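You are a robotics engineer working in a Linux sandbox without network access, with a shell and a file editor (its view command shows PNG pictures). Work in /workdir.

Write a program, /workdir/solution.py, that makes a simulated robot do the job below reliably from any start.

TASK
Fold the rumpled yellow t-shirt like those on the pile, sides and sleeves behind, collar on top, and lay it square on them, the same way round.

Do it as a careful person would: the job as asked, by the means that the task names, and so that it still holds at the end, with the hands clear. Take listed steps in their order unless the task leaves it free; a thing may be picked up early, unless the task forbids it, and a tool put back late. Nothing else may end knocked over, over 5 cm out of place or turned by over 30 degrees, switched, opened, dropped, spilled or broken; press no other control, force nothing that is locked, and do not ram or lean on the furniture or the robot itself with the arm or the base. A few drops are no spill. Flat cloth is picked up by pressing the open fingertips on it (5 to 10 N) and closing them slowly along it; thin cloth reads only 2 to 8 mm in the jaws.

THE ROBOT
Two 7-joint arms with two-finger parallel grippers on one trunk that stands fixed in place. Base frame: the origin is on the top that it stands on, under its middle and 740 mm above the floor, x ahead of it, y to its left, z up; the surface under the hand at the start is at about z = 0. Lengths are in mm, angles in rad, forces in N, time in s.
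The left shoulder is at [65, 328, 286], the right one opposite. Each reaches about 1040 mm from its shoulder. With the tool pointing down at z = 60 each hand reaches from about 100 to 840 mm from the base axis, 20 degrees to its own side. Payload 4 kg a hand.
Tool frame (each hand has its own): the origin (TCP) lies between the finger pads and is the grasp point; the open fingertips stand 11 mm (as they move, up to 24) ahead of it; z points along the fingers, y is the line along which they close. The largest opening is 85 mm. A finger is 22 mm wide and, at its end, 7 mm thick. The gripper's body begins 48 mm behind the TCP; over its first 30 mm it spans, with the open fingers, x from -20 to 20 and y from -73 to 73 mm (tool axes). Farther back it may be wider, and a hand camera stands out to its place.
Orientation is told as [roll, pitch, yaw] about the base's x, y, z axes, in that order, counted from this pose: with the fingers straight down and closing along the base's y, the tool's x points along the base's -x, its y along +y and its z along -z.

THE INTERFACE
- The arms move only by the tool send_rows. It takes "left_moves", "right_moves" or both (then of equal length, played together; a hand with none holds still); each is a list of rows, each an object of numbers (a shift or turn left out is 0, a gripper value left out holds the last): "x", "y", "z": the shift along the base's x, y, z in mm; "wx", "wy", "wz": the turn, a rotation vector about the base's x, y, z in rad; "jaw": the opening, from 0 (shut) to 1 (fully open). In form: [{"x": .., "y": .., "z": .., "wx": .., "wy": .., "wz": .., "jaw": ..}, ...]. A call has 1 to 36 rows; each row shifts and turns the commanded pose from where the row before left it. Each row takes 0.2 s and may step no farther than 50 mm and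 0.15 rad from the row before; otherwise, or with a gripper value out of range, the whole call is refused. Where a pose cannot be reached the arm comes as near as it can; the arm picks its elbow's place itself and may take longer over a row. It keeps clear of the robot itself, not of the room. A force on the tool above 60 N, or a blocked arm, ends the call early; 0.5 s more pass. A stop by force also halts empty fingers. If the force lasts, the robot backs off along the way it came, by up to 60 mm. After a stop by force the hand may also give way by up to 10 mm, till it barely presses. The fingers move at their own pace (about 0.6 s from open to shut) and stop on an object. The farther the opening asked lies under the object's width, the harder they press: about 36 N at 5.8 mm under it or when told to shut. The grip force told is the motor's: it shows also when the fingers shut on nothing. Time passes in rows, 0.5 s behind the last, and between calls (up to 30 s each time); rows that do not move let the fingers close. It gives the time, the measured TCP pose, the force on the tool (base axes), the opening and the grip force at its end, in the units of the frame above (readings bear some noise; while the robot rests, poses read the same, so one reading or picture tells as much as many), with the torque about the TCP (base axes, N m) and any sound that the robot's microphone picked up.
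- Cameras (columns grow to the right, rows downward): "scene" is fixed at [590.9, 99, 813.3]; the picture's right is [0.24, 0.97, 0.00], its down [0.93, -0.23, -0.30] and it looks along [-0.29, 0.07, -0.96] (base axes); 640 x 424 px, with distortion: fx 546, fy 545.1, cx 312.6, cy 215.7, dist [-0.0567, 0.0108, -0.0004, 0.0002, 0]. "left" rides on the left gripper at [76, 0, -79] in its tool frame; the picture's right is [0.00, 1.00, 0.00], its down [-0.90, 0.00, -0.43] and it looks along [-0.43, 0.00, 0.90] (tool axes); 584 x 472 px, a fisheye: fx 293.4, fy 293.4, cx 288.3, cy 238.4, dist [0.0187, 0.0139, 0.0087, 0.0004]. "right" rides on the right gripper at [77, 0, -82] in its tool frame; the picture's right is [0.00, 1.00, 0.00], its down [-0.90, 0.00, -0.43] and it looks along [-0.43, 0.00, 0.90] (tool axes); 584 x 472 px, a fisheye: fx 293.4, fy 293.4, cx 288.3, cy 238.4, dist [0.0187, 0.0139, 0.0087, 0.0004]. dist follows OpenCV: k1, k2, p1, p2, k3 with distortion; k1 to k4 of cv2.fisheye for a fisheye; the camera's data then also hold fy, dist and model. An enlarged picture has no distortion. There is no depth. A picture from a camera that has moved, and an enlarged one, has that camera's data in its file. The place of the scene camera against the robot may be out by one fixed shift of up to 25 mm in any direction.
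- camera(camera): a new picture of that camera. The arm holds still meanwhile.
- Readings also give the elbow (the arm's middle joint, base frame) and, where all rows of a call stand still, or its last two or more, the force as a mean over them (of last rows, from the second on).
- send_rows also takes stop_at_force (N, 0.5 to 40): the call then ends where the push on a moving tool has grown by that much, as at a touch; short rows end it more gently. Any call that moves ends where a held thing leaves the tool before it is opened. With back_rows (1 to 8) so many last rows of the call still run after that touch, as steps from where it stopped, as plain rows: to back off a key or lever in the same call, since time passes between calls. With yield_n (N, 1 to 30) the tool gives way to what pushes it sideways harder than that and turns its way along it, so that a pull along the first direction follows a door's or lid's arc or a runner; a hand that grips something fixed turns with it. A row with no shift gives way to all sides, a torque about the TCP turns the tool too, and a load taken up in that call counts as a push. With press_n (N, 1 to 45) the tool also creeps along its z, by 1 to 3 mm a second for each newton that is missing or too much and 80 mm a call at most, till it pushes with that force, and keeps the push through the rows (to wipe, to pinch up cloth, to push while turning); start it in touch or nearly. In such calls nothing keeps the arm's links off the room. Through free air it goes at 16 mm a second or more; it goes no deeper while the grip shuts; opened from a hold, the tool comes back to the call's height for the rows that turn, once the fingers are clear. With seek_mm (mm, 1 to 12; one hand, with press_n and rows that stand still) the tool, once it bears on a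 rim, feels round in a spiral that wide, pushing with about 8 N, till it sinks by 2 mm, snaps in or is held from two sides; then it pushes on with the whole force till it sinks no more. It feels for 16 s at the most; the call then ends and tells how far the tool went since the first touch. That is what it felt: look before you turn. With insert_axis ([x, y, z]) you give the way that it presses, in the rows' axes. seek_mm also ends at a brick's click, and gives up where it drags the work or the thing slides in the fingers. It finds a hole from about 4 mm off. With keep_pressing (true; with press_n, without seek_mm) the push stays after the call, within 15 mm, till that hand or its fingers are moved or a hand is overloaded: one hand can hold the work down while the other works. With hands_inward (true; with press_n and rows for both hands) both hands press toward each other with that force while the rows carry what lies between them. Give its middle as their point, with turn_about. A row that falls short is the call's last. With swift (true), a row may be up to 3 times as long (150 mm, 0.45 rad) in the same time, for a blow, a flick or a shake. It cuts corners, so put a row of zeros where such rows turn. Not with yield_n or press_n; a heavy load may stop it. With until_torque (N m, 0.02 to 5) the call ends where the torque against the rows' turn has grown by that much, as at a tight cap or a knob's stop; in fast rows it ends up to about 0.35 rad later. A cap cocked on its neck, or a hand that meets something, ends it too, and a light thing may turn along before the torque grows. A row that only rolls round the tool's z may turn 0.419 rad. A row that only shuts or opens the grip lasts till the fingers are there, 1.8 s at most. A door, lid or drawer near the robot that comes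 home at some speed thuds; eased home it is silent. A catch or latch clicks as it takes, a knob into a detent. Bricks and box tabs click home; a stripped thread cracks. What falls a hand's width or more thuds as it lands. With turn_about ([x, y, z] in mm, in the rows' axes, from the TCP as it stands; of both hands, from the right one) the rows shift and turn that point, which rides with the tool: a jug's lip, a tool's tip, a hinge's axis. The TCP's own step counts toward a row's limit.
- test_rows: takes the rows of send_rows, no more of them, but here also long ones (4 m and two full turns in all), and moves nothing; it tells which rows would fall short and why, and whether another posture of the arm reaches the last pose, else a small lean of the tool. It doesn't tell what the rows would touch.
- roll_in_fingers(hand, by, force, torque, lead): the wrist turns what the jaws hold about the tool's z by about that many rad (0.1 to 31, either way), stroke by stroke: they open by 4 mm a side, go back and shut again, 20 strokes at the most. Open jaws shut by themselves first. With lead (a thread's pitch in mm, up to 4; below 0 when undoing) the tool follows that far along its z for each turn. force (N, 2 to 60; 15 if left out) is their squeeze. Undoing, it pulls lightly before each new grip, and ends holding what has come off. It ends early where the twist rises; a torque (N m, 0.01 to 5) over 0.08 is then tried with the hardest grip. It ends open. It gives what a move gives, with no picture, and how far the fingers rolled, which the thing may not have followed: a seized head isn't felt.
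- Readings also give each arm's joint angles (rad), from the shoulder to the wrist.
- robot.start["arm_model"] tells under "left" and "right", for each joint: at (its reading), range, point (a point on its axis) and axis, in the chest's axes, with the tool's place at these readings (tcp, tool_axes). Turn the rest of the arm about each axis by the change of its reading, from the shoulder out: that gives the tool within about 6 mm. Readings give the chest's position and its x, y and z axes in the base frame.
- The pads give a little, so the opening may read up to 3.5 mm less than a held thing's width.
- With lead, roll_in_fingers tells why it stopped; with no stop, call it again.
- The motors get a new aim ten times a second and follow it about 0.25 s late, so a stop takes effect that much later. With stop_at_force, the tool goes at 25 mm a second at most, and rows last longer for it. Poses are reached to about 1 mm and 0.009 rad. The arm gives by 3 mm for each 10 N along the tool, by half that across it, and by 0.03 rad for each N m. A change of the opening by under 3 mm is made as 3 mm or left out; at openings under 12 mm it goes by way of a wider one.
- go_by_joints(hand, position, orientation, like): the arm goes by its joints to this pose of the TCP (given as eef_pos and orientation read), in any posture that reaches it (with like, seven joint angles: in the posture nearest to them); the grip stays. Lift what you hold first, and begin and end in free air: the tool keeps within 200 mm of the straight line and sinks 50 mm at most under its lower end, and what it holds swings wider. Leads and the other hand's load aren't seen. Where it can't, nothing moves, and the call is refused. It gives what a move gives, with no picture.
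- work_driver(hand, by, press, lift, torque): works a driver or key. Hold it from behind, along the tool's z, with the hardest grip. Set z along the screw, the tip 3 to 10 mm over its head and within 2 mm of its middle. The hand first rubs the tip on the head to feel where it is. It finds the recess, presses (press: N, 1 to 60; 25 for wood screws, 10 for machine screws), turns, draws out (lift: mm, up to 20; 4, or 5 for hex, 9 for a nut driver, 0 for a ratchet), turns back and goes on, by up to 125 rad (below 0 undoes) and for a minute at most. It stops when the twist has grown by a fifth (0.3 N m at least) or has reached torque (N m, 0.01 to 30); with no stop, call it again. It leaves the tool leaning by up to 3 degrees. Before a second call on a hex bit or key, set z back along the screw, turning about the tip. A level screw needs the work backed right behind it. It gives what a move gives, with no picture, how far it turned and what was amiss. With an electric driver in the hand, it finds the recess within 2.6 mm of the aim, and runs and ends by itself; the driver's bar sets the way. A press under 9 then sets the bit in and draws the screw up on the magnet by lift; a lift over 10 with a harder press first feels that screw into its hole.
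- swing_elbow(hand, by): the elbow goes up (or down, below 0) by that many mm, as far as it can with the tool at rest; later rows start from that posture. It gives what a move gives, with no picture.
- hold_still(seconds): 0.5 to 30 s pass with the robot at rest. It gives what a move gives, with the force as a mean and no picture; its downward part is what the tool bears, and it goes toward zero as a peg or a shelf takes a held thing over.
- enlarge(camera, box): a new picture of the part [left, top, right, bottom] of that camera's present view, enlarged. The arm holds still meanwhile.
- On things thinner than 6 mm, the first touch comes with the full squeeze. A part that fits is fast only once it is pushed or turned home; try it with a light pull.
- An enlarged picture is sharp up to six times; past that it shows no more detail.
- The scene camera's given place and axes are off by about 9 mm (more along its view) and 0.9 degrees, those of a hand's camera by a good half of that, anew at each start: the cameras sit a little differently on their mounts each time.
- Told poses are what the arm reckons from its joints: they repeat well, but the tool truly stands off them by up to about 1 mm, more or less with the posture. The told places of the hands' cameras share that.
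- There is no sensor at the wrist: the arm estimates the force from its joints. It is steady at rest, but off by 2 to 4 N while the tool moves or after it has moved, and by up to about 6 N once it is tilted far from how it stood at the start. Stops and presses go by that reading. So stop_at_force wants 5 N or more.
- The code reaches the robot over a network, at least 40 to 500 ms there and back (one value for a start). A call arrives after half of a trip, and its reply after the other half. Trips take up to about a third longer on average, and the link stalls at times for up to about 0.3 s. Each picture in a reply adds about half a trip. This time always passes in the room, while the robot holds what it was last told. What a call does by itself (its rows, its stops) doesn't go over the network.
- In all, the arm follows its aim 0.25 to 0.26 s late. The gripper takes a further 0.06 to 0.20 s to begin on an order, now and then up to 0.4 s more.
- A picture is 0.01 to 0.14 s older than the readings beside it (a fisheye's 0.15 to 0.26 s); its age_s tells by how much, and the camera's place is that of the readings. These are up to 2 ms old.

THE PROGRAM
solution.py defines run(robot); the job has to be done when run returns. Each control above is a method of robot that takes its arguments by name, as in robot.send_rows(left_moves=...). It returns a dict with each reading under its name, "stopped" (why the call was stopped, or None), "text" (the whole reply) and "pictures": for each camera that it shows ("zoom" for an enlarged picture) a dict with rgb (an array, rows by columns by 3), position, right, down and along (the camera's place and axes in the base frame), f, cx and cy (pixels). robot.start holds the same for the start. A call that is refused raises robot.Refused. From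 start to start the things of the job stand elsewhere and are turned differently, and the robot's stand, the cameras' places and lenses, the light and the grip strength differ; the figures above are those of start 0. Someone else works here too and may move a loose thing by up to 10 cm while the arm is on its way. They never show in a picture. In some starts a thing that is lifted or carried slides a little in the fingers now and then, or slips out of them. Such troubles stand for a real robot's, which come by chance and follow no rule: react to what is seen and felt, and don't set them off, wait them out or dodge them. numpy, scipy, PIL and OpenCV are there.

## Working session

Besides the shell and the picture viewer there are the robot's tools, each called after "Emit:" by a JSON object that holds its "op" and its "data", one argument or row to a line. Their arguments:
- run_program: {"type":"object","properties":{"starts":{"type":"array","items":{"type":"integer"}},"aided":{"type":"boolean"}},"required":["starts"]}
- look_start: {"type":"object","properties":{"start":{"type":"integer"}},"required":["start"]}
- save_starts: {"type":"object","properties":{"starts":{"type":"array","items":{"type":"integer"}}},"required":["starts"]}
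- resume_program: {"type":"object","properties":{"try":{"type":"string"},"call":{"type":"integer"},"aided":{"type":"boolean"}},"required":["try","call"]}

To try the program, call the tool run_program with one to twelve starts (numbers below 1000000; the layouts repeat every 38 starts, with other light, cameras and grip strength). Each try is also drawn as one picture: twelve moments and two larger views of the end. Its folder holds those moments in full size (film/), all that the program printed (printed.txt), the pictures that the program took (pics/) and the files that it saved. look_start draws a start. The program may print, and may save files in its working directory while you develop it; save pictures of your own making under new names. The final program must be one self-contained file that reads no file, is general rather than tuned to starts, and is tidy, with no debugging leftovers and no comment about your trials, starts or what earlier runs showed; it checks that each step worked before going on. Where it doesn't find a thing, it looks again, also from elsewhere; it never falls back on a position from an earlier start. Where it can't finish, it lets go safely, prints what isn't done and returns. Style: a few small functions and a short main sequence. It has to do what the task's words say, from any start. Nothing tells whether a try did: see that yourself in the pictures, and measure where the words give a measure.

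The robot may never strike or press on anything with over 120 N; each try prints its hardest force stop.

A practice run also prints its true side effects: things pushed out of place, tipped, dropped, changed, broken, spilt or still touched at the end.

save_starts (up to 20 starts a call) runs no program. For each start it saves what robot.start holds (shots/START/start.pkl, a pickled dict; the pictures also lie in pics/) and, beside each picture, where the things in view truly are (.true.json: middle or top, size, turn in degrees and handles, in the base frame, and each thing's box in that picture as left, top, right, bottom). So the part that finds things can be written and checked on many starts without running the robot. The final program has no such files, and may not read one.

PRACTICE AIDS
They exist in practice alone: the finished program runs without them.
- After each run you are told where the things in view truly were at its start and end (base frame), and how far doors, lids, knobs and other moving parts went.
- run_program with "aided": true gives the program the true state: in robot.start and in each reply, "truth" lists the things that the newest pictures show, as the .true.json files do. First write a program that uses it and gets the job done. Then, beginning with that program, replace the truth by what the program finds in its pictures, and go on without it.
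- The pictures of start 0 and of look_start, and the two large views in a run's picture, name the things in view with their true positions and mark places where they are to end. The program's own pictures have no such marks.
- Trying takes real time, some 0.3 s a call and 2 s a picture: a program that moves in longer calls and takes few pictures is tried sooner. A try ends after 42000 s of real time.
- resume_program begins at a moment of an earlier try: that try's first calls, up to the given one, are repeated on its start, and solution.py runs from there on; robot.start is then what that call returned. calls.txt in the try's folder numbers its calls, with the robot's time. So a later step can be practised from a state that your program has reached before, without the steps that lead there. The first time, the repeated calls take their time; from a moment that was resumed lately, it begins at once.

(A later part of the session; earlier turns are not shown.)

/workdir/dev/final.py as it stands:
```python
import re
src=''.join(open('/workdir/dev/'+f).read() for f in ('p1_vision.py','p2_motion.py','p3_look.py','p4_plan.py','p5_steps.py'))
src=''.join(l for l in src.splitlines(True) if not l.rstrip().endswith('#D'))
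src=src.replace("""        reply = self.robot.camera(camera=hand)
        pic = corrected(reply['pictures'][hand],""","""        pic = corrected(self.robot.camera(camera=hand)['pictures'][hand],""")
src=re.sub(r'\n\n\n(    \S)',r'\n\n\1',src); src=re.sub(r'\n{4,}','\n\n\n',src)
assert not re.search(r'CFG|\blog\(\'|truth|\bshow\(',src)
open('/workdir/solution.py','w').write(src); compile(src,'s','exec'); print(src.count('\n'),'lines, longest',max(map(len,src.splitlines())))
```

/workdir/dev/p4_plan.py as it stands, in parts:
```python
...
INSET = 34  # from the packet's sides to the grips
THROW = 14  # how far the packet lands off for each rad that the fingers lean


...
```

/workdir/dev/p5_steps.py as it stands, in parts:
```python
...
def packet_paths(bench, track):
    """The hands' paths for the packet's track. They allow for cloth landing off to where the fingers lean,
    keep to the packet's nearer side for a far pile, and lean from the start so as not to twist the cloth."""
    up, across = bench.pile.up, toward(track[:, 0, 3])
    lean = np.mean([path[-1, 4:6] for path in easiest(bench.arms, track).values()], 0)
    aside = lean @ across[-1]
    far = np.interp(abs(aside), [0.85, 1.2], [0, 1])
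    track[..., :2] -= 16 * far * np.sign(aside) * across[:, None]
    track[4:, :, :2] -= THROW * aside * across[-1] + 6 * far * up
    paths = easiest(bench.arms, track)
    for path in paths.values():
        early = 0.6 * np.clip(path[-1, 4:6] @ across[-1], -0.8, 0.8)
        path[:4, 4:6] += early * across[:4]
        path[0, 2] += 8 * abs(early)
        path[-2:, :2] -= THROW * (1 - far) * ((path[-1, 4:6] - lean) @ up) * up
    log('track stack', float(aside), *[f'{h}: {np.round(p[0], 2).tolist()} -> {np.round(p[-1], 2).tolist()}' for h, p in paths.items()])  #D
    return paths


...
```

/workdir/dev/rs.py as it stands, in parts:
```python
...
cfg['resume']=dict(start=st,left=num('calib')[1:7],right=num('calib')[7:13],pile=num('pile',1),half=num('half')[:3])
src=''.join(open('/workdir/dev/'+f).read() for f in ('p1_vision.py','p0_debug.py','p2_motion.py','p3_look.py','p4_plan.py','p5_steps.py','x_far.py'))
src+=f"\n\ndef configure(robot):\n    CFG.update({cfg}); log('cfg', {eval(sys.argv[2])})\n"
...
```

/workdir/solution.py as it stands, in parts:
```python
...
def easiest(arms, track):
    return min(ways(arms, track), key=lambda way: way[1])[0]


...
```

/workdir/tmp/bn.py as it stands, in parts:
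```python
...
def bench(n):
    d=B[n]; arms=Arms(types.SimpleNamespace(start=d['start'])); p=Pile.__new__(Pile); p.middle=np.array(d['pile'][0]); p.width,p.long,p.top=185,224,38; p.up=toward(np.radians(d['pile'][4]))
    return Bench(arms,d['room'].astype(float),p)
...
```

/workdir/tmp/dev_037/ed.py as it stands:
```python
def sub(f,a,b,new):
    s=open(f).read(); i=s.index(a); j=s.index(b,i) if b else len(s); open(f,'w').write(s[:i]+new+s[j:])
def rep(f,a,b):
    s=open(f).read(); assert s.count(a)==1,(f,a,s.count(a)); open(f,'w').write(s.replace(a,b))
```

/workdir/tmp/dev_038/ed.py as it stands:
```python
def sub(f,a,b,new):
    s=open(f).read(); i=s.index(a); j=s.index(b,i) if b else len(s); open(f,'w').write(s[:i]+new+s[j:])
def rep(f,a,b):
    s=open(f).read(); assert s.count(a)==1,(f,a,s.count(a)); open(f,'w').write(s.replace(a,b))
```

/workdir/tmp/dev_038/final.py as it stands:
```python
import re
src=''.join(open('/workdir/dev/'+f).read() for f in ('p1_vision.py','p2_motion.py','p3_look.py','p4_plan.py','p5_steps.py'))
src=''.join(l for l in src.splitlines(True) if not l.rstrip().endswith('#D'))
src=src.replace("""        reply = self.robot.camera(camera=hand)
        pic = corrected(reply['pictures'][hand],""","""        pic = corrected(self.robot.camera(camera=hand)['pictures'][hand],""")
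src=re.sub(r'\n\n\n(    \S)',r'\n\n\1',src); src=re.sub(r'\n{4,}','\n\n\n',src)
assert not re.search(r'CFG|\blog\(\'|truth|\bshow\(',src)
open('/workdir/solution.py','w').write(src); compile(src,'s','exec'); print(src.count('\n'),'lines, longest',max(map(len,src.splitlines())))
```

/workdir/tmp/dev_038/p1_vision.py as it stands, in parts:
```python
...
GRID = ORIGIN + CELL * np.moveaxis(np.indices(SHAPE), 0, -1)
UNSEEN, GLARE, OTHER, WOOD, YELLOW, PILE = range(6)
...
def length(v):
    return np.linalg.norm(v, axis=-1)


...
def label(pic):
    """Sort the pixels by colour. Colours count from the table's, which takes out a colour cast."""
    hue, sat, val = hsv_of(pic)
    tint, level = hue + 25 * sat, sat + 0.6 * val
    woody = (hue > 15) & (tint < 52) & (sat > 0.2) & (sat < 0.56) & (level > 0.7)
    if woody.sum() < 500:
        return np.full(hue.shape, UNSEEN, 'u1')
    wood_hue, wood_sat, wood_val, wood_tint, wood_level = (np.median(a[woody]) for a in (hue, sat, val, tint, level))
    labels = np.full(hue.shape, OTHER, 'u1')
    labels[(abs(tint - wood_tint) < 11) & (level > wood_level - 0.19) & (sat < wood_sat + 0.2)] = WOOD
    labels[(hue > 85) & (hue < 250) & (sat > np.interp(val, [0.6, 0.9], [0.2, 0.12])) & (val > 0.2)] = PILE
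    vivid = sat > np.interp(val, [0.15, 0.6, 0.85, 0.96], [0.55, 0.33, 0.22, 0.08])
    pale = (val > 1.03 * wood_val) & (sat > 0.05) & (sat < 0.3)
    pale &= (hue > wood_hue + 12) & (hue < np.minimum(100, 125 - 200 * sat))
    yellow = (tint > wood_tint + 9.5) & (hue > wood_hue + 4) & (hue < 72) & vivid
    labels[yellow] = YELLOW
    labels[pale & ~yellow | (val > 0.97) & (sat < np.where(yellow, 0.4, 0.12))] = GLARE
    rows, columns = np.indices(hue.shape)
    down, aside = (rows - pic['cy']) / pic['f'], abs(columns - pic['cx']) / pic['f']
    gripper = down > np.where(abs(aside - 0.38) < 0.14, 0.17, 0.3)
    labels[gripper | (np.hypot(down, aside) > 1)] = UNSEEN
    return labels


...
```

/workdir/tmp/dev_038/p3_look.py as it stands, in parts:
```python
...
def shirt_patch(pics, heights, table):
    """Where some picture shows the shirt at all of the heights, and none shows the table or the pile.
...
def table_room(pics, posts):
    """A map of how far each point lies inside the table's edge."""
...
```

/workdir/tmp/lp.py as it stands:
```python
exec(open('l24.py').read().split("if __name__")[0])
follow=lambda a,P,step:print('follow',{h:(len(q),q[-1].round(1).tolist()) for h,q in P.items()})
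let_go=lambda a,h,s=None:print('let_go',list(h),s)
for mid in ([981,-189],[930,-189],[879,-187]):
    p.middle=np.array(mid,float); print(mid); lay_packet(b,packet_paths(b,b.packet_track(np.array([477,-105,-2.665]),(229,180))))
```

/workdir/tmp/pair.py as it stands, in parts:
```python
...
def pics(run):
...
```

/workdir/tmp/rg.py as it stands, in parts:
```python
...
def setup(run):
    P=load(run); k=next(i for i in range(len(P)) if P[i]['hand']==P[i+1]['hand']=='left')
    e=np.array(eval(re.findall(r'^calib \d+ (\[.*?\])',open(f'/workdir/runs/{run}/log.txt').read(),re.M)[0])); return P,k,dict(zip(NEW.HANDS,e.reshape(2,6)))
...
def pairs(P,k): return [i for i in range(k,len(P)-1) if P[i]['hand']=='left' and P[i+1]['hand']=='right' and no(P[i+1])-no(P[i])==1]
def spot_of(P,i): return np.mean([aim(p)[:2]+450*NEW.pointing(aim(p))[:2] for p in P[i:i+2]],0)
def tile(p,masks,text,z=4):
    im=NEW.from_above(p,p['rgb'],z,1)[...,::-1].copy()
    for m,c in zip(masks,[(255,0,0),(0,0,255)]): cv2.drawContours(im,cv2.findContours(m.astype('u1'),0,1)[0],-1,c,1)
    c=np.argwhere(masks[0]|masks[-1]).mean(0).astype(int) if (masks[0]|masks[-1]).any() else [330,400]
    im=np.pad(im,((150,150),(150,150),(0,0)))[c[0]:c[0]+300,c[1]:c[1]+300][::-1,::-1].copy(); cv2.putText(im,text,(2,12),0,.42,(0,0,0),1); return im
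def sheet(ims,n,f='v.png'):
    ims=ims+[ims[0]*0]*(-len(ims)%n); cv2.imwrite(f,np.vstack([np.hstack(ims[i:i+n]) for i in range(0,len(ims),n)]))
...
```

View /workdir/tmp/v.png

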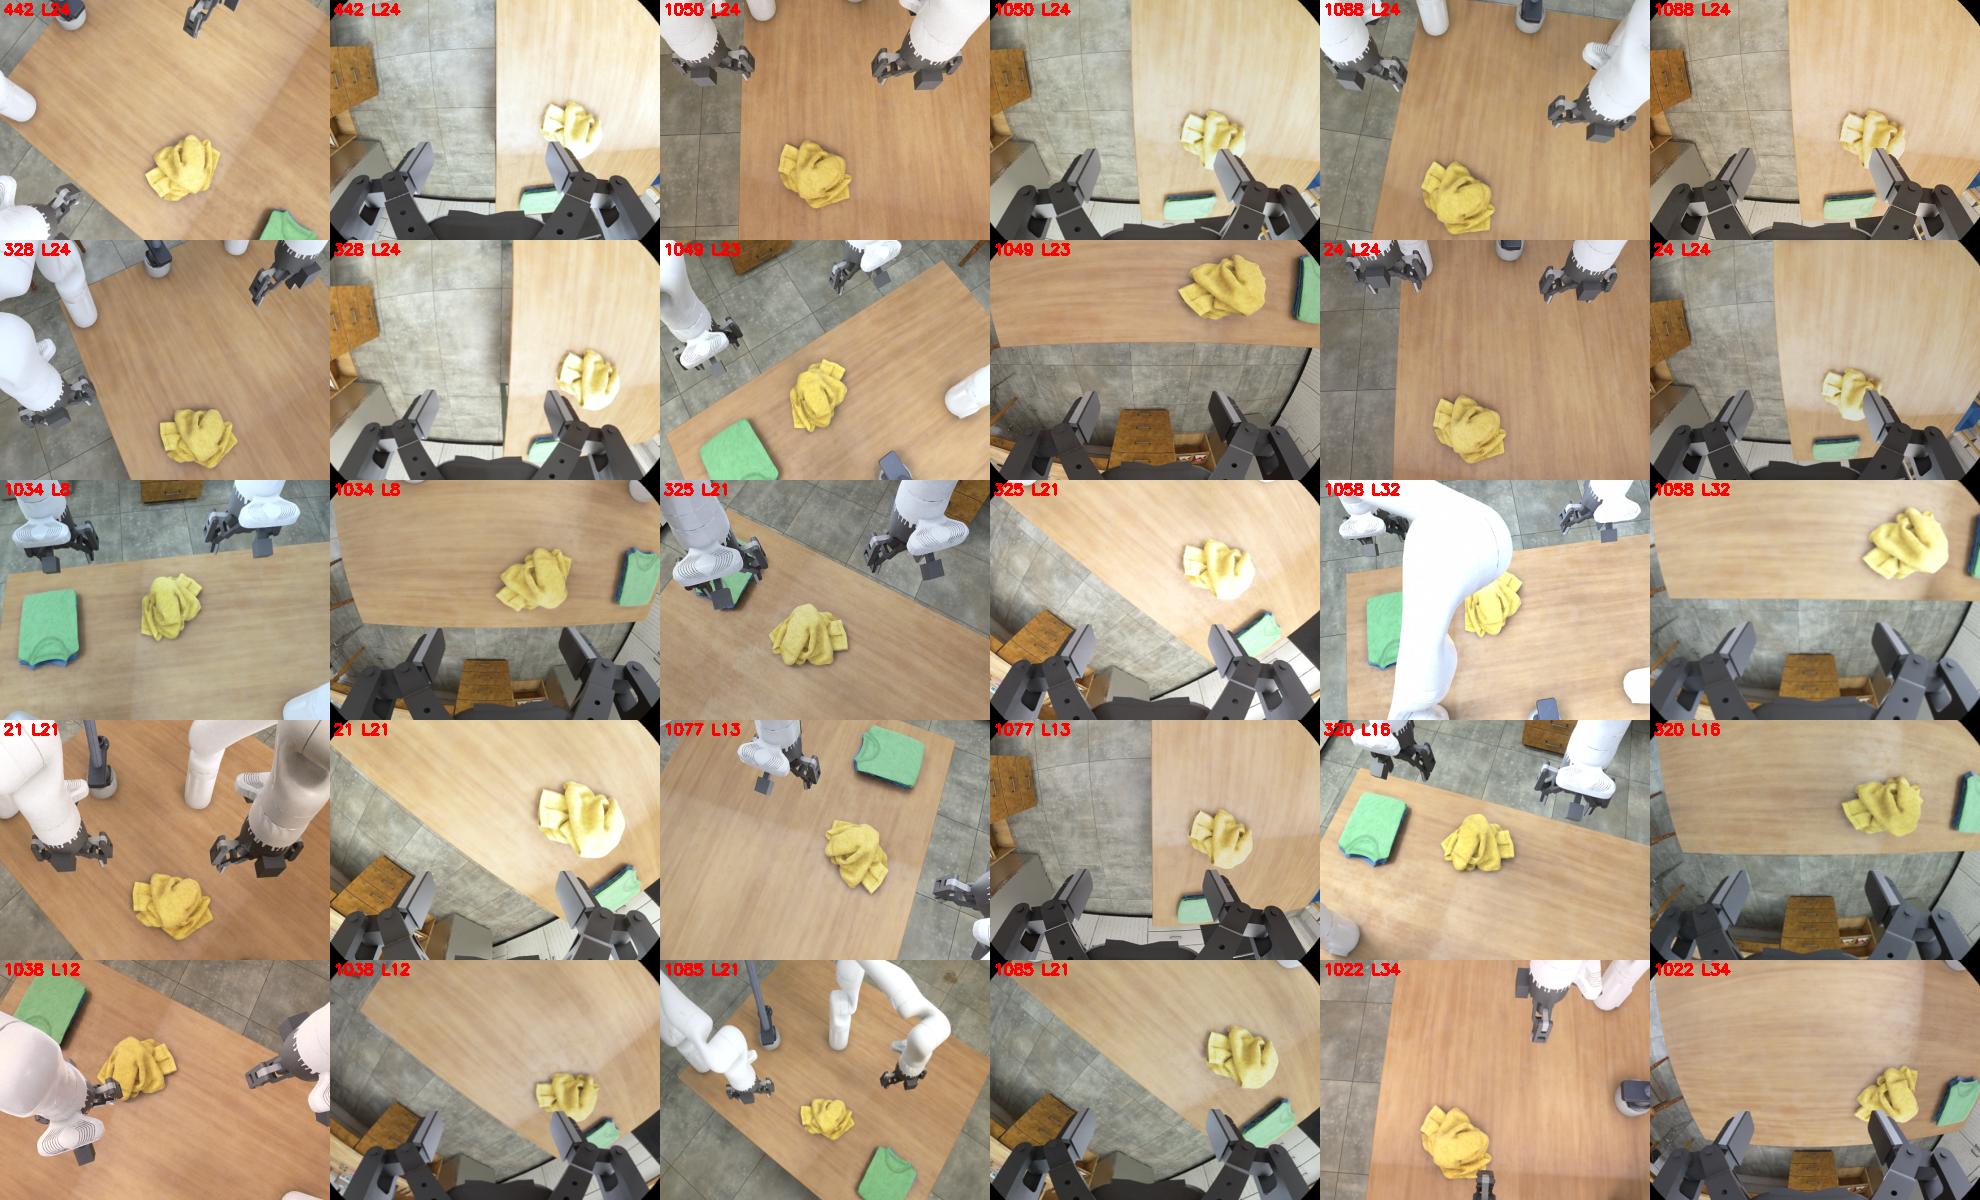

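```bash
cd /workdir/dev; python3 - <<'P'
from ed import *
f='p1_vision.py'
rep(f,"""    labels[yellow] = YELLOW
    labels[pale & ~yellow | (val > 0.97) & (sat < np.where(yellow, 0.4, 0.12))] = GLARE
""","""    redness = sat * np.interp(hue, [0, 120, 180, 300], [1, -1, -1, 1])
    pale |= (val > 1.05 * wood_val) & (sat < 0.12) & (redness < np.median(redness[woody]) - 0.08)
    labels[yellow] = YELLOW
    labels[pale & ~yellow | (val > 0.97) & (sat < np.where(yellow, 0.4, 0.12))] = GLARE
""")
P
cd ../tmp; cat > rg3.py <<'P'
import sys; import rg; from rg import *
from multiprocessing import Pool
OLD=mod('/workdir/tmp/dev_038')
def one(run):
    P,k,E=setup(run); ims=[]; out=[]
    ro,rn=(M.table_room([p for i in range(k+4,k+12,2) for p in two(M,P,i,E=E)],POSTS) for M in(OLD,NEW))
    for i in pairs(P,k+12)[:N]:
        a=OLD.shirt_patch(two(OLD,P,i,E=E),4,ro>0); pics=two(NEW,P,i,E=E); b=NEW.shirt_patch(pics,4,rn>0)
        if b.sum()<1000 or NEW.length(NEW.GRID[b].mean(0)-spot_of(P,i))>230: continue
        out.append(round(gap(a,b)))
        if out[-1]>6: ims.append(tile(pics[0],[a,b],f'{run} {no(P[i])} {out[-1]}'))
    print(run,'table',round(gap(ro>0,rn>0)),out,flush=True); return ims
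N=int(sys.argv[1])
with Pool(2) as pool: ims=sum(pool.map(one,sys.argv[2:],1),[])
if ims: sheet(ims[:30],6)
P
time python3 rg3.py 40 043_start442
```

```text
043_start442 table 10 [4, 131, 22, 390, 392, 218, 236, 84, 74, 64, 59, 13, 16, 4, 180, 8, 8, 68, 4, 118, 93, 60, 56, 98, 71, 27, 6, 54, 105, 18, 123]
real	0m17.963s
user	0m12.955s
sys	0m1.840s
```

View /workdir/tmp/v.png

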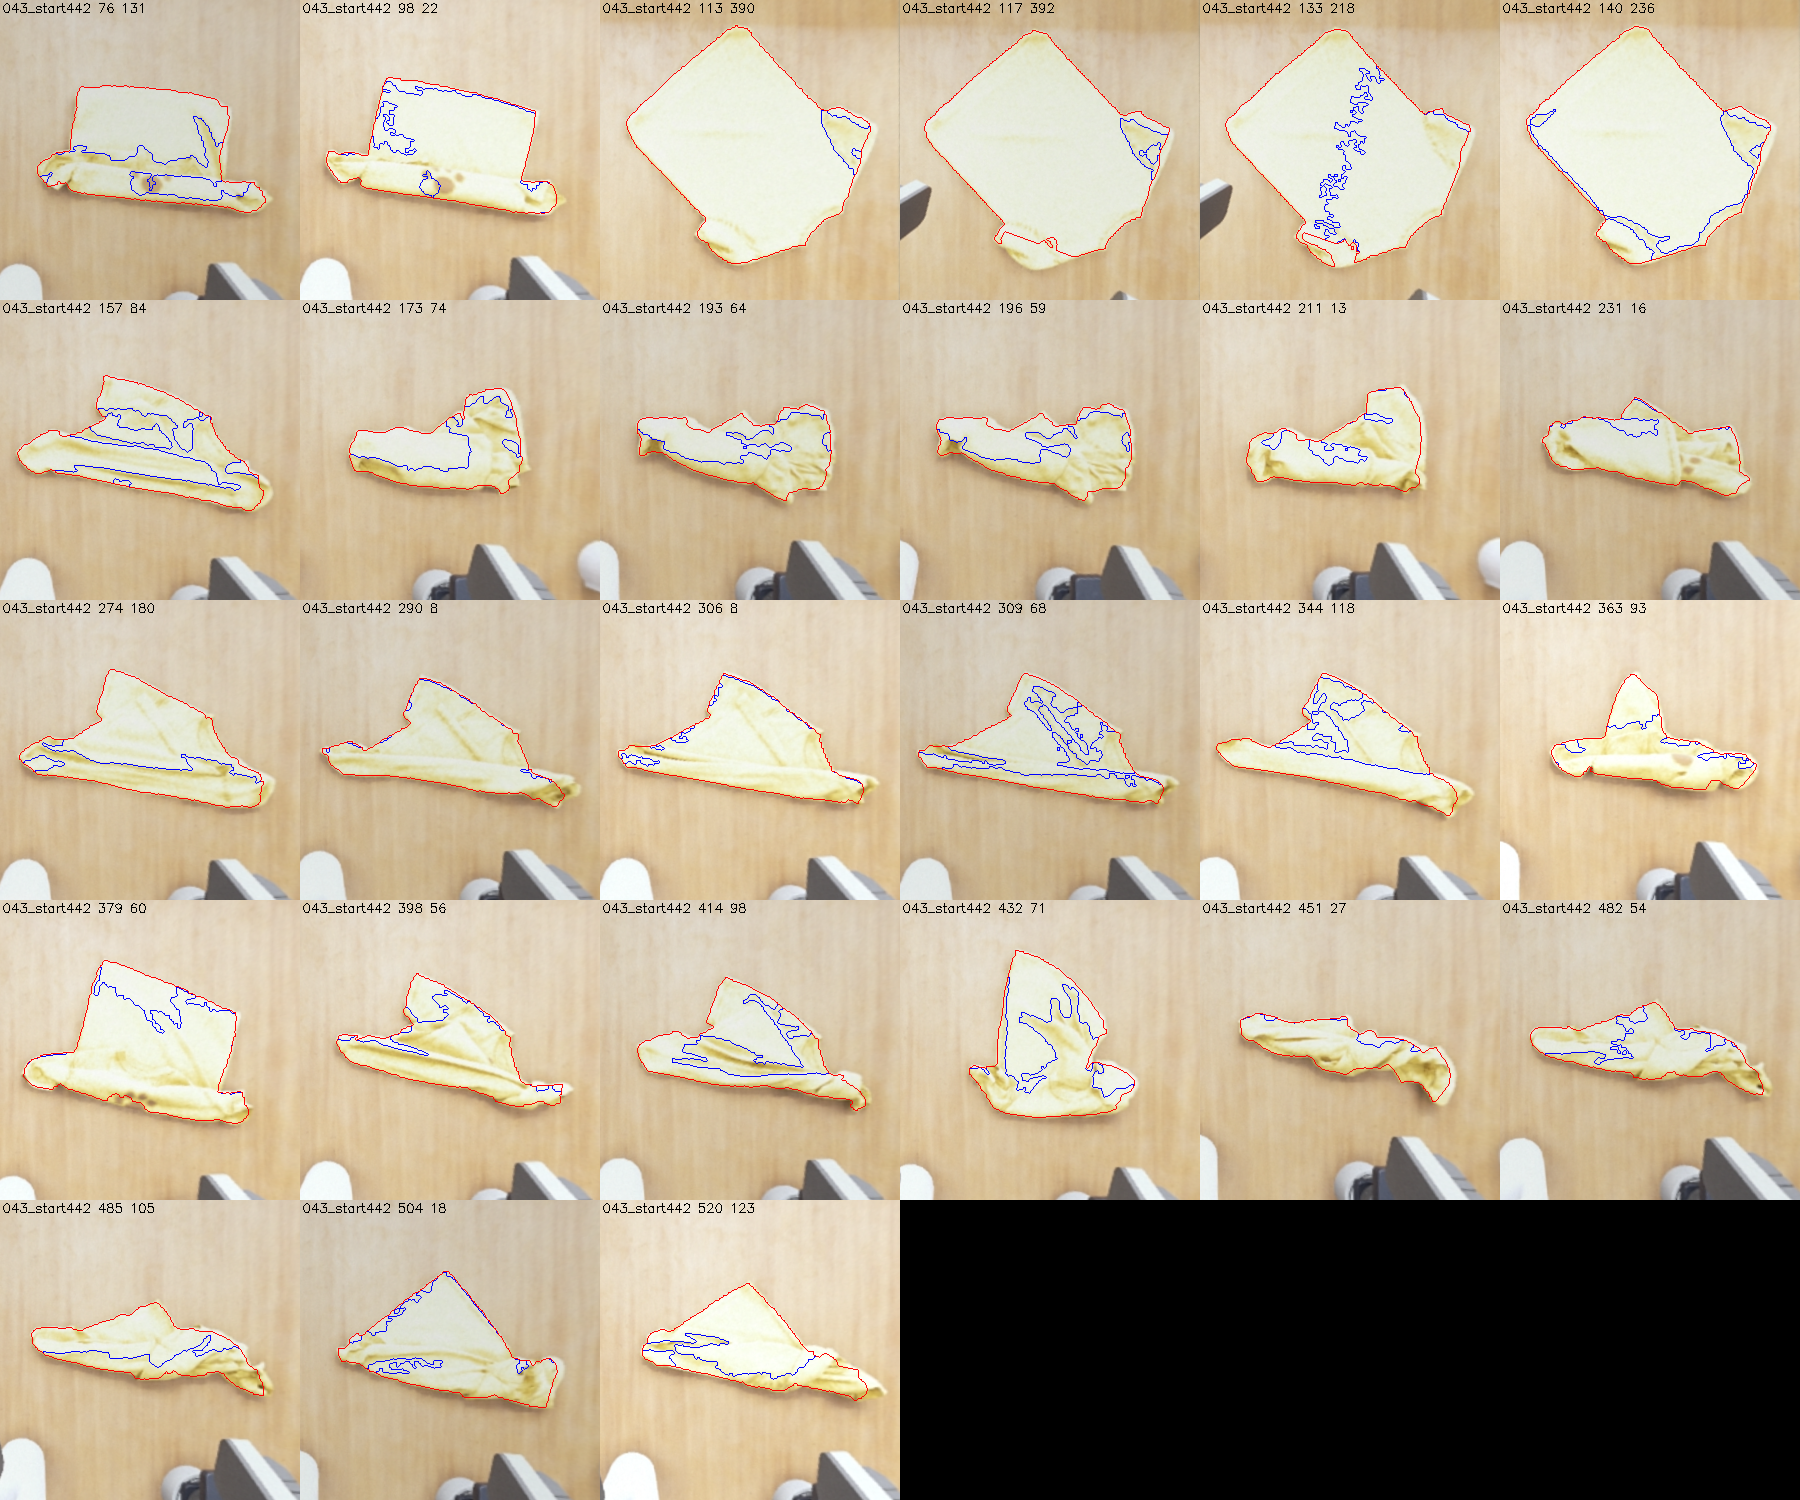

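```bash
cd /workdir/tmp; rm v.png; time python3 rg3.py 14 $(cd ../runs; ls -d 043_* 037_* 034_* | grep -v 442); ls v.png
```

```text
034_start132 table 0 [0, 0, 0, 0, 0, 0, 0, 0]
034_start119 table 0 [0, 0, 0, 0, 0, 0, 0, 0]
034_start231 table 0 []
034_start45 table 0 [0, 0, 0, 0, 0, 0, 0]
034_start39 table 0 [0, 0, 0, 0, 0, 0, 0]
034_start47 table 0 [0, 0, 0, 0, 0, 0, 0]
034_start53 table 0 [0, 0, 0, 0, 0, 0, 0, 0, 0]
034_start67 table 0 [0, 0, 0, 0, 0, 0, 0]
034_start66 table 0 [0, 0, 0, 0, 0, 0, 0, 0, 0]
034_start78 table 0 [0, 0, 0, 0, 0, 0]
034_start89 table 0 [0, 0, 0, 0, 0, 0, 0, 0, 0, 0, 0]
037_start231 table 0 [0, 0, 0, 0, 0, 0, 0, 0]
037_start303 table 0 [0, 0, 0, 0, 0, 0, 0]
037_start306 table 0 [0, 0, 0, 0, 0, 0, 0, 0, 0]
037_start309 table 0 [0, 0, 0, 0, 0, 0, 0, 0, 0, 0]
037_start312 table 0 [0, 0, 0, 0, 0, 0, 0, 0, 0, 0, 0]
037_start317 table 0 [0, 0, 0, 0, 0, 0, 0, 0, 0, 0, 0]
037_start320 table 0 [0, 0, 0, 0, 0, 0, 0, 0, 0, 0, 0, 0, 0]
037_start325 table 0 [4, 6, 11, 0, 2, 0]
037_start328 table 0 [0, 8, 2, 0, 2, 3, 4, 6, 3, 6, 4]
037_start329 table 16 [0, 0, 0, 0, 0, 0, 0]
037_start55 table 0 [0, 0, 0, 0, 0, 0]
037_start89 table 0 [0, 0, 0, 0, 0, 0, 0]
043_start428 table 0 [0, 0, 0, 0, 0, 0, 0]
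043_start430 table 0 [0, 0, 0, 0, 0, 0]
043_start431 table 0 [0, 0, 0, 0, 0, 0, 0]
043_start440 table 0 [0, 0, 0, 0, 0, 0, 0]
043_start446 table 0 [0, 0, 0, 0, 0, 0, 0, 0]
043_start449 table 0 [0, 0, 0, 0, 0, 0, 0]
043_start480 table 0 [0, 0, 0, 0, 0, 0, 0]
043_start469 table 0 [0, 0, 0, 0, 0, 0, 0]
043_start507 table 0 [0, 0, 0, 0, 0, 0, 0]
043_start518 table 13 [0, 0, 0, 0, 0, 0, 0]
043_start556 table 0 [0, 0, 0, 0, 0, 0, 0]multiprocessing.pool.RemoteTraceback: 
"""
Traceback (most recent call last):
  File "/workdir/tmp/rg3.py", line 5, in one
    P,k,E=setup(run); ims=[]; out=[]
          ~~~~~^^^^^
  File "/workdir/tmp/rg.py", line 28, in setup
    P=load(run); k=next(i for i in range(len(P)) if P[i]['hand']==P[i+1]['hand']=='left')
                   ~~~~^^^^^^^^^^^^^^^^^^^^^^^^^^^^^^^^^^^^^^^^^^^^^^^^^^^^^^^^^^^^^^^^^^
  File "/workdir/tmp/rg.py", line 28, in <genexpr>
    P=load(run); k=next(i for i in range(len(P)) if P[i]['hand']==P[i+1]['hand']=='left')
                                                                  ~^^^^^
IndexError: list index out of range
"""

The above exception was the direct cause of the following exception:

Traceback (most recent call last):
  File "/workdir/tmp/rg3.py", line 14, in <module>
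    with Pool(2) as pool: ims=sum(pool.map(one,sys.argv[2:],1),[])
                                  ~~~~~~~~^^^^^^^^^^^^^^^^^^^^
IndexError: list index out of range

real	2m5.821s
user	2m29.602s
sys	0m16.155s
ls: cannot access 'v.png': No such file or directory
```

```bash
cd /workdir/dev; python3 - <<'P'
from ed import *
f='p5_steps.py'
rep(f,"""    lean = np.mean([path[-1, 4:6] for path in easiest(bench.arms, track).values()], 0)
    aside = lean @ across[-1]
""","""    aside = np.mean([path[-1, 4:6] @ across[-1] for path in easiest(bench.arms, track).values()])
""")
rep(f,"THROW * aside * across[-1]","9 * aside * across[-1]")
rep(f,"path[-2:, :2] -= THROW * (1 - far) * ((path[-1, 4:6] - lean) @ up) * up","path[-2:, :2] += 16 * (1 - far) * (0.5 - path[-1, 4:6] @ up) * up")
rep('p4_plan.py',"THROW = 14  # how far the packet lands off for each rad that the fingers lean\n","")
rep('final.py',"assert not re","src=src.replace('except Trouble as why:','except Trouble:')\nassert not re")
P
python3 final.py; cd ../tmp; diff final_038.py ../solution.py; python3 lp.py; python3 rg3.py 14 037_start325 037_start328
```

```text
1217 lines, longest 126
124a125,126
>     redness = sat * np.interp(hue, [0, 120, 180, 300], [1, -1, -1, 1])
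>     pale |= (val > 1.05 * wood_val) & (sat < 0.12) & (redness < np.median(redness[woody]) - 0.08)
174,176c176,179
< TIP = 24          # from the TCP to the shut fingertips
< LEAST_SPAN = 262  # from shoulder to wrist, with the elbow fully bent
< MOST_ROLL = 2.8   # of the last joint, to either side
---
> TIP = 24                # from the TCP to the shut fingertips
> CAMERA = [-76, 0, 103]  # from the fingertips to the hand's camera
> LEAST_SPAN = 262        # from shoulder to wrist, with the elbow fully bent
> MOST_ROLL = 2.8         # of the last joint, to either side
254a258,262
>     def gets_to(self, aims):
>         """Whether the hand can be brought to each aim, with its camera clear of the table."""
>         aims = self.within_reach(aims)
>         return (self.shortfall(aims) < 8) & (aims[:, 2] + turn_of(aims).apply(CAMERA)[:, 2] > 30)
> 
815,817c823,824
< def shift_cloth(bench, track, step=46, stroke=None, foresight=0, **pinching):
<     """Pinch at the start of a track, follow it and let go. With foresight, the hands
<     pinch with that share of the sideways lean that they need in the end, so as not to twist the cloth."""
---
> def shift_cloth(bench, track, stroke=None, steady=False):
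>     """Pinch at the start of a track, follow it and let go."""
819,824c826,827
<     for path, across in zip(paths.values(), toward(track[..., 3].T)):
<         lean = foresight * np.clip(path[-1, 4:6] @ across[-1], -0.8, 0.8)
<         path[:4, 4:6] += lean * across[:4]
<         path[0, 2] += 8 * abs(lean)
<     pinch(bench, paths, toward(track[0, :, 3] - np.pi / 2), **pinching)
<     follow(bench.arms, paths, step)
---
>     pinch(bench, paths, toward(track[0, :, 3] - np.pi / 2), steady=steady)
>     follow(bench.arms, paths)
976c979
<         except Trouble as why:
---
>         except Trouble:
1027c1030
<         except Trouble as why:
---
>         except Trouble:
1079a1083,1114
> def packet_paths(bench, track):
>     """The hands' paths for the packet's track. They allow for cloth landing off to where the fingers lean,
>     keep to the packet's nearer side for a far pile, and lean from the start so as not to twist the cloth."""
>     up, across = bench.pile.up, toward(track[:, 0, 3])
>     aside = np.mean([path[-1, 4:6] @ across[-1] for path in easiest(bench.arms, track).values()])
>     far = np.interp(abs(aside), [0.85, 1.2], [0, 1])
>     track[..., :2] -= 16 * far * np.sign(aside) * across[:, None]
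>     track[4:, :, :2] -= 9 * aside * across[-1] + 6 * far * up
>     paths = easiest(bench.arms, track)
>     for path in paths.values():
>         early = 0.6 * np.clip(path[-1, 4:6] @ across[-1], -0.8, 0.8)
>         path[:4, 4:6] += early * across[:4]
>         path[0, 2] += 8 * abs(early)
>         path[-2:, :2] += 16 * (1 - far) * (0.5 - path[-1, 4:6] @ up) * up
>     return paths
> 
> 
> def lay_packet(bench, paths):
>     """Lay the held packet down. A hand that can't get to the end lets go on the way, and the other one finishes."""
>     arms, stroke = bench.arms, np.r_[-45 * bench.pile.up, 8]
>     for hand, other in (HANDS, HANDS[::-1]):
>         if len(paths) == 2 and not arms.arm[hand].gets_to(paths[hand])[-1]:
>             fine = {h: np.vstack([path[:-3], np.linspace(path[-3], path[-2], 11), path[-1]]) for h, path in paths.items()}
>             last = np.flatnonzero(arms.arm[hand].gets_to(fine[hand]))[-1]
>             follow(arms, {h: path[:last + 1] for h, path in fine.items()}, step=30)
>             let_go(arms, [hand])
>             paths = {other: fine[other][last:]}
>             stroke[:2] += 25 * unit(fine[other][-1, :2] - fine[hand][-1, :2])
>     follow(arms, paths, step=30)
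>     let_go(arms, paths, stroke)
> 
> 
1089,1094c1124,1128
<     track = bench.packet_track(start, (long, left - right), on_pile)
<     if awkward(bench.arms, track[1:]) > TOO_AWKWARD:
<         track = track.mean(1, keepdims=True)
<     if awkward(bench.arms, track[1:]) > TOO_AWKWARD:
<         raise OutOfReach('it is folded, but the pile is out of reach')
<     shift_cloth(bench, track, jaw=0.5, thickness=3, step=30, stroke=np.r_[-45 * bench.pile.up, 8], foresight=0.6)
---
>     paths = packet_paths(bench, bench.packet_track(start, (long, left - right), on_pile))
>     if not all(bench.arms.arm[hand].gets_to(path)[-1 if on_pile else -4] for hand, path in paths.items()):
>         raise OutOfReach('it is folded, but the pile is too far off')
>     pinch(bench, paths, ONWARD, jaw=0.5, thickness=3)
>     lay_packet(bench, paths)
[981, -189]
follow {'left': (14, [899.2, -239.9, 111.7, 0.0, 1.3, -0.3, 0.0]), 'right': (14, [1011.1, -235.0, 111.7, 3.2, 0.9, 0.7, 0.0])}
let_go ['left'] None
follow {'right': (5, [1013.5, -288.2, 60.0, 3.2, 1.0, 0.6, 0.0])}
let_go ['right'] [ 26.94 -43.87   8.  ]
[930, -189]
follow {'left': (17, [856.6, -257.3, 84.0, 0.0, 1.2, -0.3, 0.0]), 'right': (17, [968.8, -258.4, 84.0, 3.2, 0.7, 0.7, 0.0])}
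let_go ['left'] None
follow {'right': (2, [970.0, -286.4, 60.0, 3.2, 0.7, 0.6, 0.0])}
let_go ['right'] [ 26.96 -45.21   8.  ]
[879, -187]
follow {'left': (9, [818.0, -271.7, 60.0, 0.0, 1.1, -0.3, 0.0]), 'right': (9, [930.5, -281.3, 60.0, 3.2, 0.6, 0.6, 0.0])}
let_go ['left', 'right'] [  1.96 -44.96   8.  ]
037_start325 table 0 [4, 6, 11, 0, 2, 0]
037_start328 table 0 [0, 8, 2, 0, 2, 3, 4, 6, 3, 6, 4]
```

View /workdir/tmp/v.png

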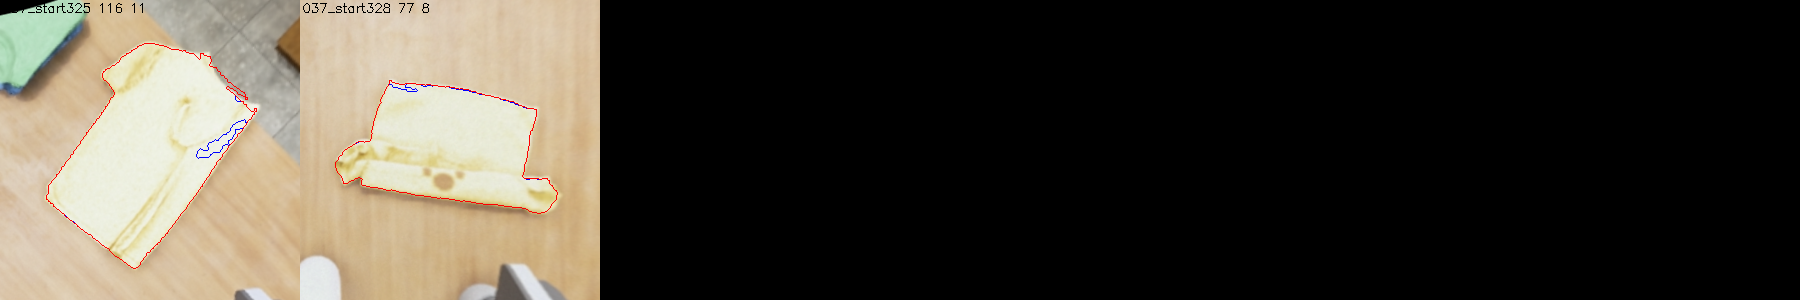

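```bash
cd /workdir/dev; sed -i 's/-= 9 \* aside \* across/-= 11 * aside * across/' p5_steps.py; python3 final.py; mkdir -p ../tmp/dev_044; cp *.py ../tmp/dev_044/; cp ../solution.py ../tmp/final_044.py; python3 -m pyflakes ../solution.py 2>&1 | head
```

```text
1217 lines, longest 126
python3.13: No module named pyflakes
```

Emit:
{"op": "run_program", "data": {
  "starts": [1050,1034,1058,424,425,427,429,432,433,434,545,436]
}}

```text
start 1050: the program ran to its end; ended at 331 s after 126 calls; force stops 0; side effects: none; picture: runs/049_start1050/film.png
truly, at the start (base frame, mm): yellow t-shirt middle [602.0, -162.0, 32.0], its own corners (two of the hem, then the upper outer ends) [[569.0, -90.0, 1.0], [603.0, -155.0, 1.0], [528.0, -244.0, 1.0], [654.0, -83.0, 1.0]], the middle of its top edge [611.0, -248.0, 5.0], 21% lying open
truly, at the end (base frame, mm): yellow t-shirt middle [985.0, -214.0, 57.0], its own corners (two of the hem, then the upper outer ends) [[895.0, -143.0, 53.0], [1059.0, -172.0, 44.0], [1025.0, -172.0, 43.0], [948.0, -145.0, 45.0]], the middle of its top edge [996.0, -83.0, 43.0], 30% lying open

start 1034: the program ran to its end; ended at 357 s after 127 calls; force stops 0; side effects: none; picture: runs/049_start1034/film.png
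truly, at the start (base frame, mm): yellow t-shirt middle [415.0, -3.0, 32.0], its own corners (two of the hem, then the upper outer ends) [[336.0, -8.0, 1.0], [408.0, 1.0, 1.0], [465.0, -101.0, 1.0], [359.0, 74.0, 1.0]], the middle of its top edge [499.0, -25.0, 5.0], 20% lying open; folded green t-shirt middle [387.0, 377.0, 31.0], turned 91.0 degrees; folded blue t-shirt middle [376.0, 384.0, 10.0], turned 89.0 degrees
truly, at the end (base frame, mm): yellow t-shirt middle [402.0, 376.0, 55.0], its own corners (two of the hem, then the upper outer ends) [[327.0, 313.0, 48.0], [332.0, 423.0, 53.0], [381.0, 362.0, 52.0], [398.0, 339.0, 55.0]], the middle of its top edge [276.0, 380.0, 43.0], 31% lying open; folded green t-shirt middle [387.0, 377.0, 31.0], turned 91.0 degrees; folded blue t-shirt middle [376.0, 384.0, 10.0], turned 89.0 degrees

start 1058: the program ran to its end; ended at 314 s after 128 calls; force stops 0; side effects: none; picture: runs/049_start1058/film.png
truly, at the start (base frame, mm): yellow t-shirt middle [378.0, 104.0, 32.0], its own corners (two of the hem, then the upper outer ends) [[299.0, 99.0, 1.0], [371.0, 108.0, 1.0], [428.0, 6.0, 1.0], [322.0, 181.0, 1.0]], the middle of its top edge [462.0, 82.0, 5.0], 21% lying open; folded green t-shirt middle [337.0, 427.0, 31.0], turned 91.0 degrees; folded blue t-shirt middle [326.0, 434.0, 10.0], turned 89.0 degrees
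truly, at the end (base frame, mm): yellow t-shirt middle [354.0, 424.0, 55.0], its own corners (two of the hem, then the upper outer ends) [[290.0, 364.0, 48.0], [313.0, 504.0, 53.0], [303.0, 423.0, 56.0], [319.0, 415.0, 45.0]], the middle of its top edge [221.0, 424.0, 41.0], 33% lying open; folded green t-shirt middle [337.0, 427.0, 31.0], turned 91.0 degrees; folded blue t-shirt middle [326.0, 434.0, 10.0], turned 89.0 degrees

start 424: the program ran to its end; ended at 354 s after 133 calls; force stops 0; side effects: none; picture: runs/049_start424/film.png
truly, at the start (base frame, mm): yellow t-shirt middle [496.0, 169.0, 32.0], its own corners (two of the hem, then the upper outer ends) [[426.0, 131.0, 1.0], [488.0, 169.0, 1.0], [582.0, 100.0, 1.0], [414.0, 216.0, 1.0]], the middle of its top edge [581.0, 184.0, 5.0], 21% lying open; folded green t-shirt middle [290.0, 399.0, 31.0], turned 136.0 degrees; folded blue t-shirt middle [277.0, 396.0, 10.0], turned 134.0 degrees
truly, at the end (base frame, mm): yellow t-shirt middle [303.0, 413.0, 55.0], its own corners (two of the hem, then the upper outer ends) [[296.0, 316.0, 46.0], [205.0, 419.0, 48.0], [250.0, 406.0, 51.0], [323.0, 362.0, 57.0]], the middle of its top edge [209.0, 320.0, 43.0], 32% lying open; folded green t-shirt middle [290.0, 399.0, 31.0], turned 136.0 degrees; folded blue t-shirt middle [277.0, 396.0, 10.0], turned 134.0 degrees

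start 425: the program ran to its end; ended at 302 s after 121 calls; force stops 0; side effects: none; picture: runs/049_start425/film.png
truly, at the start (base frame, mm): yellow t-shirt middle [540.0, -66.0, 32.0], its own corners (two of the hem, then the upper outer ends) [[463.0, -88.0, 1.0], [533.0, -64.0, 1.0], [609.0, -152.0, 1.0], [470.0, -3.0, 1.0]], the middle of its top edge [627.0, -70.0, 5.0], 21% lying open; folded green t-shirt middle [537.0, 326.0, 31.0], turned 91.0 degrees
truly, at the end (base frame, mm): yellow t-shirt middle [547.0, 324.0, 55.0], its own corners (two of the hem, then the upper outer ends) [[475.0, 275.0, 54.0], [472.0, 372.0, 47.0], [535.0, 327.0, 56.0], [531.0, 257.0, 61.0]], the middle of its top edge [421.0, 334.0, 42.0], 30% lying open; folded green t-shirt middle [537.0, 326.0, 31.0], turned 91.0 degrees; folded blue t-shirt middle [526.0, 334.0, 10.0], turned 89.0 degrees

start 427: the program ran to its end; ended at 340 s after 147 calls; force stops 0; side effects: none; picture: runs/049_start427/film.png
truly, at the start (base frame, mm): yellow t-shirt middle [413.0, 36.0, 32.0], its own corners (two of the hem, then the upper outer ends) [[336.0, 19.0, 1.0], [406.0, 38.0, 1.0], [478.0, -54.0, 1.0], [347.0, 103.0, 1.0]], the middle of its top edge [500.0, 27.0, 5.0], 21% lying open; folded green t-shirt middle [487.0, 377.0, 31.0], turned 91.0 degrees; folded blue t-shirt middle [476.0, 384.0, 10.0], turned 89.0 degrees
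truly, at the end (base frame, mm): yellow t-shirt middle [507.0, 380.0, 56.0], its own corners (two of the hem, then the upper outer ends) [[432.0, 308.0, 53.0], [438.0, 414.0, 51.0], [489.0, 427.0, 50.0], [470.0, 323.0, 53.0]], the middle of its top edge [384.0, 371.0, 43.0], 29% lying open; folded green t-shirt middle [487.0, 377.0, 31.0], turned 91.0 degrees; folded blue t-shirt middle [476.0, 384.0, 10.0], turned 89.0 degrees

start 429: the program ran to its end; ended at 341 s after 133 calls; force stops 0; side effects: none; picture: runs/049_start429/film.png
truly, at the start (base frame, mm): yellow t-shirt middle [329.0, 83.0, 32.0], its own corners (two of the hem, then the upper outer ends) [[250.0, 86.0, 1.0], [323.0, 87.0, 1.0], [368.0, -20.0, 1.0], [282.0, 165.0, 1.0]], the middle of its top edge [410.0, 52.0, 5.0], 20% lying open; folded green t-shirt middle [287.0, 377.0, 31.0], turned 91.0 degrees; folded blue t-shirt middle [276.0, 384.0, 10.0], turned 89.0 degrees
truly, at the end (base frame, mm): yellow t-shirt middle [299.0, 372.0, 54.0], its own corners (two of the hem, then the upper outer ends) [[228.0, 270.0, 38.0], [227.0, 429.0, 50.0], [266.0, 343.0, 49.0], [238.0, 395.0, 54.0]], the middle of its top edge [175.0, 378.0, 43.0], 31% lying open; folded green t-shirt middle [287.0, 377.0, 31.0], turned 91.0 degrees; folded blue t-shirt middle [276.0, 384.0, 10.0], turned 89.0 degrees

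start 432: the program ran to its end; ended at 323 s after 121 calls; force stops 0; side effects: none; picture: runs/049_start432/film.png
truly, at the start (base frame, mm): yellow t-shirt middle [424.0, 80.0, 32.0], its own corners (two of the hem, then the upper outer ends) [[359.0, 126.0, 1.0], [421.0, 87.0, 1.0], [402.0, -28.0, 1.0], [428.0, 175.0, 1.0]], the middle of its top edge [476.0, 11.0, 5.0], 20% lying open; folded green t-shirt middle [681.0, 276.0, 31.0], turned 46.0 degrees; folded blue t-shirt middle [679.0, 289.0, 10.0], turned 44.0 degrees
truly, at the end (base frame, mm): yellow t-shirt middle [683.0, 259.0, 55.0], its own corners (two of the hem, then the upper outer ends) [[597.0, 261.0, 48.0], [666.0, 361.0, 49.0], [633.0, 256.0, 58.0], [660.0, 270.0, 60.0]], the middle of its top edge [592.0, 341.0, 45.0], 31% lying open

start 433: the program ran to its end; ended at 376 s after 144 calls; force stops 0; side effects: none; picture: runs/049_start433/film.png
truly, at the start (base frame, mm): yellow t-shirt middle [542.0, 86.0, 32.0], its own corners (two of the hem, then the upper outer ends) [[487.0, 29.0, 1.0], [535.0, 84.0, 1.0], [646.0, 47.0, 1.0], [450.0, 105.0, 1.0]], the middle of its top edge [619.0, 126.0, 5.0], 21% lying open; folded green t-shirt middle [290.0, 399.0, 31.0], turned 136.0 degrees; folded blue t-shirt middle [277.0, 396.0, 10.0], turned 134.0 degrees
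truly, at the end (base frame, mm): yellow t-shirt middle [307.0, 419.0, 55.0], its own corners (two of the hem, then the upper outer ends) [[324.0, 321.0, 47.0], [233.0, 403.0, 48.0], [242.0, 435.0, 55.0], [329.0, 361.0, 53.0]], the middle of its top edge [222.0, 321.0, 43.0], 31% lying open; folded green t-shirt middle [290.0, 399.0, 31.0], turned 136.0 degrees; folded blue t-shirt middle [277.0, 396.0, 10.0], turned 134.0 degrees

start 434: the program ran to its end; ended at 352 s after 127 calls; force stops 0; side effects: none; picture: runs/049_start434/film.png
truly, at the start (base frame, mm): yellow t-shirt middle [430.0, 25.0, 32.0], its own corners (two of the hem, then the upper outer ends) [[356.0, 53.0, 1.0], [426.0, 31.0, 1.0], [436.0, -85.0, 1.0], [411.0, 118.0, 1.0]], the middle of its top edge [498.0, -29.0, 5.0], 21% lying open; folded green t-shirt middle [387.0, 377.0, 31.0], turned 91.0 degrees; folded blue t-shirt middle [376.0, 384.0, 10.0], turned 89.0 degrees
truly, at the end (base frame, mm): yellow t-shirt middle [403.0, 378.0, 57.0], its own corners (two of the hem, then the upper outer ends) [[320.0, 341.0, 53.0], [320.0, 422.0, 58.0], [380.0, 354.0, 56.0], [407.0, 359.0, 52.0]], the middle of its top edge [286.0, 385.0, 43.0], 28% lying open; folded green t-shirt middle [387.0, 377.0, 31.0], turned 91.0 degrees; folded blue t-shirt middle [376.0, 384.0, 10.0], turned 89.0 degrees

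start 545: the program ran to its end; ended at 337 s after 123 calls; force stops 0; side effects: none; picture: runs/049_start545/film.png
truly, at the start (base frame, mm): yellow t-shirt middle [541.0, -187.0, 32.0], its own corners (two of the hem, then the upper outer ends) [[511.0, -113.0, 1.0], [542.0, -179.0, 1.0], [463.0, -265.0, 1.0], [596.0, -110.0, 1.0]], the middle of its top edge [546.0, -273.0, 5.0], 21% lying open
truly, at the end (base frame, mm): yellow t-shirt middle [875.0, -215.0, 56.0], its own corners (two of the hem, then the upper outer ends) [[817.0, -151.0, 49.0], [952.0, -125.0, 46.0], [873.0, -171.0, 59.0], [813.0, -199.0, 59.0]], the middle of its top edge [861.0, -99.0, 43.0], 29% lying open

start 436: the program ran to its end; ended at 401 s after 141 calls; force stops 0; side effects: none; picture: runs/049_start436/film.png
truly, at the start (base frame, mm): yellow t-shirt middle [205.0, 72.0, 32.0], its own corners (two of the hem, then the upper outer ends) [[129.0, 96.0, 1.0], [200.0, 78.0, 1.0], [215.0, -38.0, 1.0], [181.0, 164.0, 1.0]], the middle of its top edge [275.0, 20.0, 5.0], 21% lying open; folded green t-shirt middle [469.0, 276.0, 31.0], turned 46.0 degrees; folded blue t-shirt middle [467.0, 289.0, 10.0], turned 44.0 degrees
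truly, at the end (base frame, mm): yellow t-shirt middle [490.0, 265.0, 58.0], its own corners (two of the hem, then the upper outer ends) [[411.0, 276.0, 47.0], [475.0, 346.0, 44.0], [487.0, 349.0, 54.0], [456.0, 291.0, 44.0]], the middle of its top edge [404.0, 355.0, 43.0], 29% lying open; folded green t-shirt middle [469.0, 276.0, 31.0], turned 46.0 degrees; folded blue t-shirt middle [467.0, 289.0, 10.0], turned 44.0 degrees
```

```bash
cd /workdir/tmp; python3 judge.py 049
```

```text
424 L6 size 183 x 240 | edges off: sides   5  -1 fold  -6 collar   5 | worst point outside   7 | loose  5
425 L7 size 176 x 230 | edges off: sides   7  -6 fold   2 collar   4 | worst point outside   4 | loose  3
427 L9 size 176 x 226 | edges off: sides   4  -9 fold  -1 collar  -4 | worst point outside   9 | loose  4
429 L11 size 185 x 230 | edges off: sides   9   4 fold  -3 collar  -2 | worst point outside  10 | loose  3
432 L14 size 185 x 223 | edges off: sides  15  11 fold   2 collar  -5 | worst point outside  19 | loose  5
433 L15 size 180 x 240 | edges off: sides   3  -6 fold -11 collar   0 | worst point outside  16 | loose  8
434 L16 size 184 x 223 | edges off: sides  -0  -6 fold   1 collar  -5 | worst point outside   5 | loose  4
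436 L18 size 181 x 226 | edges off: sides   1  -6 fold -12 collar -14 | worst point outside  15 | loose  4
545 L13 size 179 x 201 | edges off: sides  10  -1 fold   2 collar -26 | worst point outside   5 | loose  4
1034 L8 size 183 x 229 | edges off: sides   7   1 fold  -1 collar  -0 | worst point outside   4 | loose  3
1050 L24 size 184 x 228 | edges off: sides   1  -5 fold -13 collar -15 | worst point outside  21 | loose  9
1058 L32 size 191 x 242 | edges off: sides   3   5 fold -10 collar   4 | worst point outside  10 | loose  8
```

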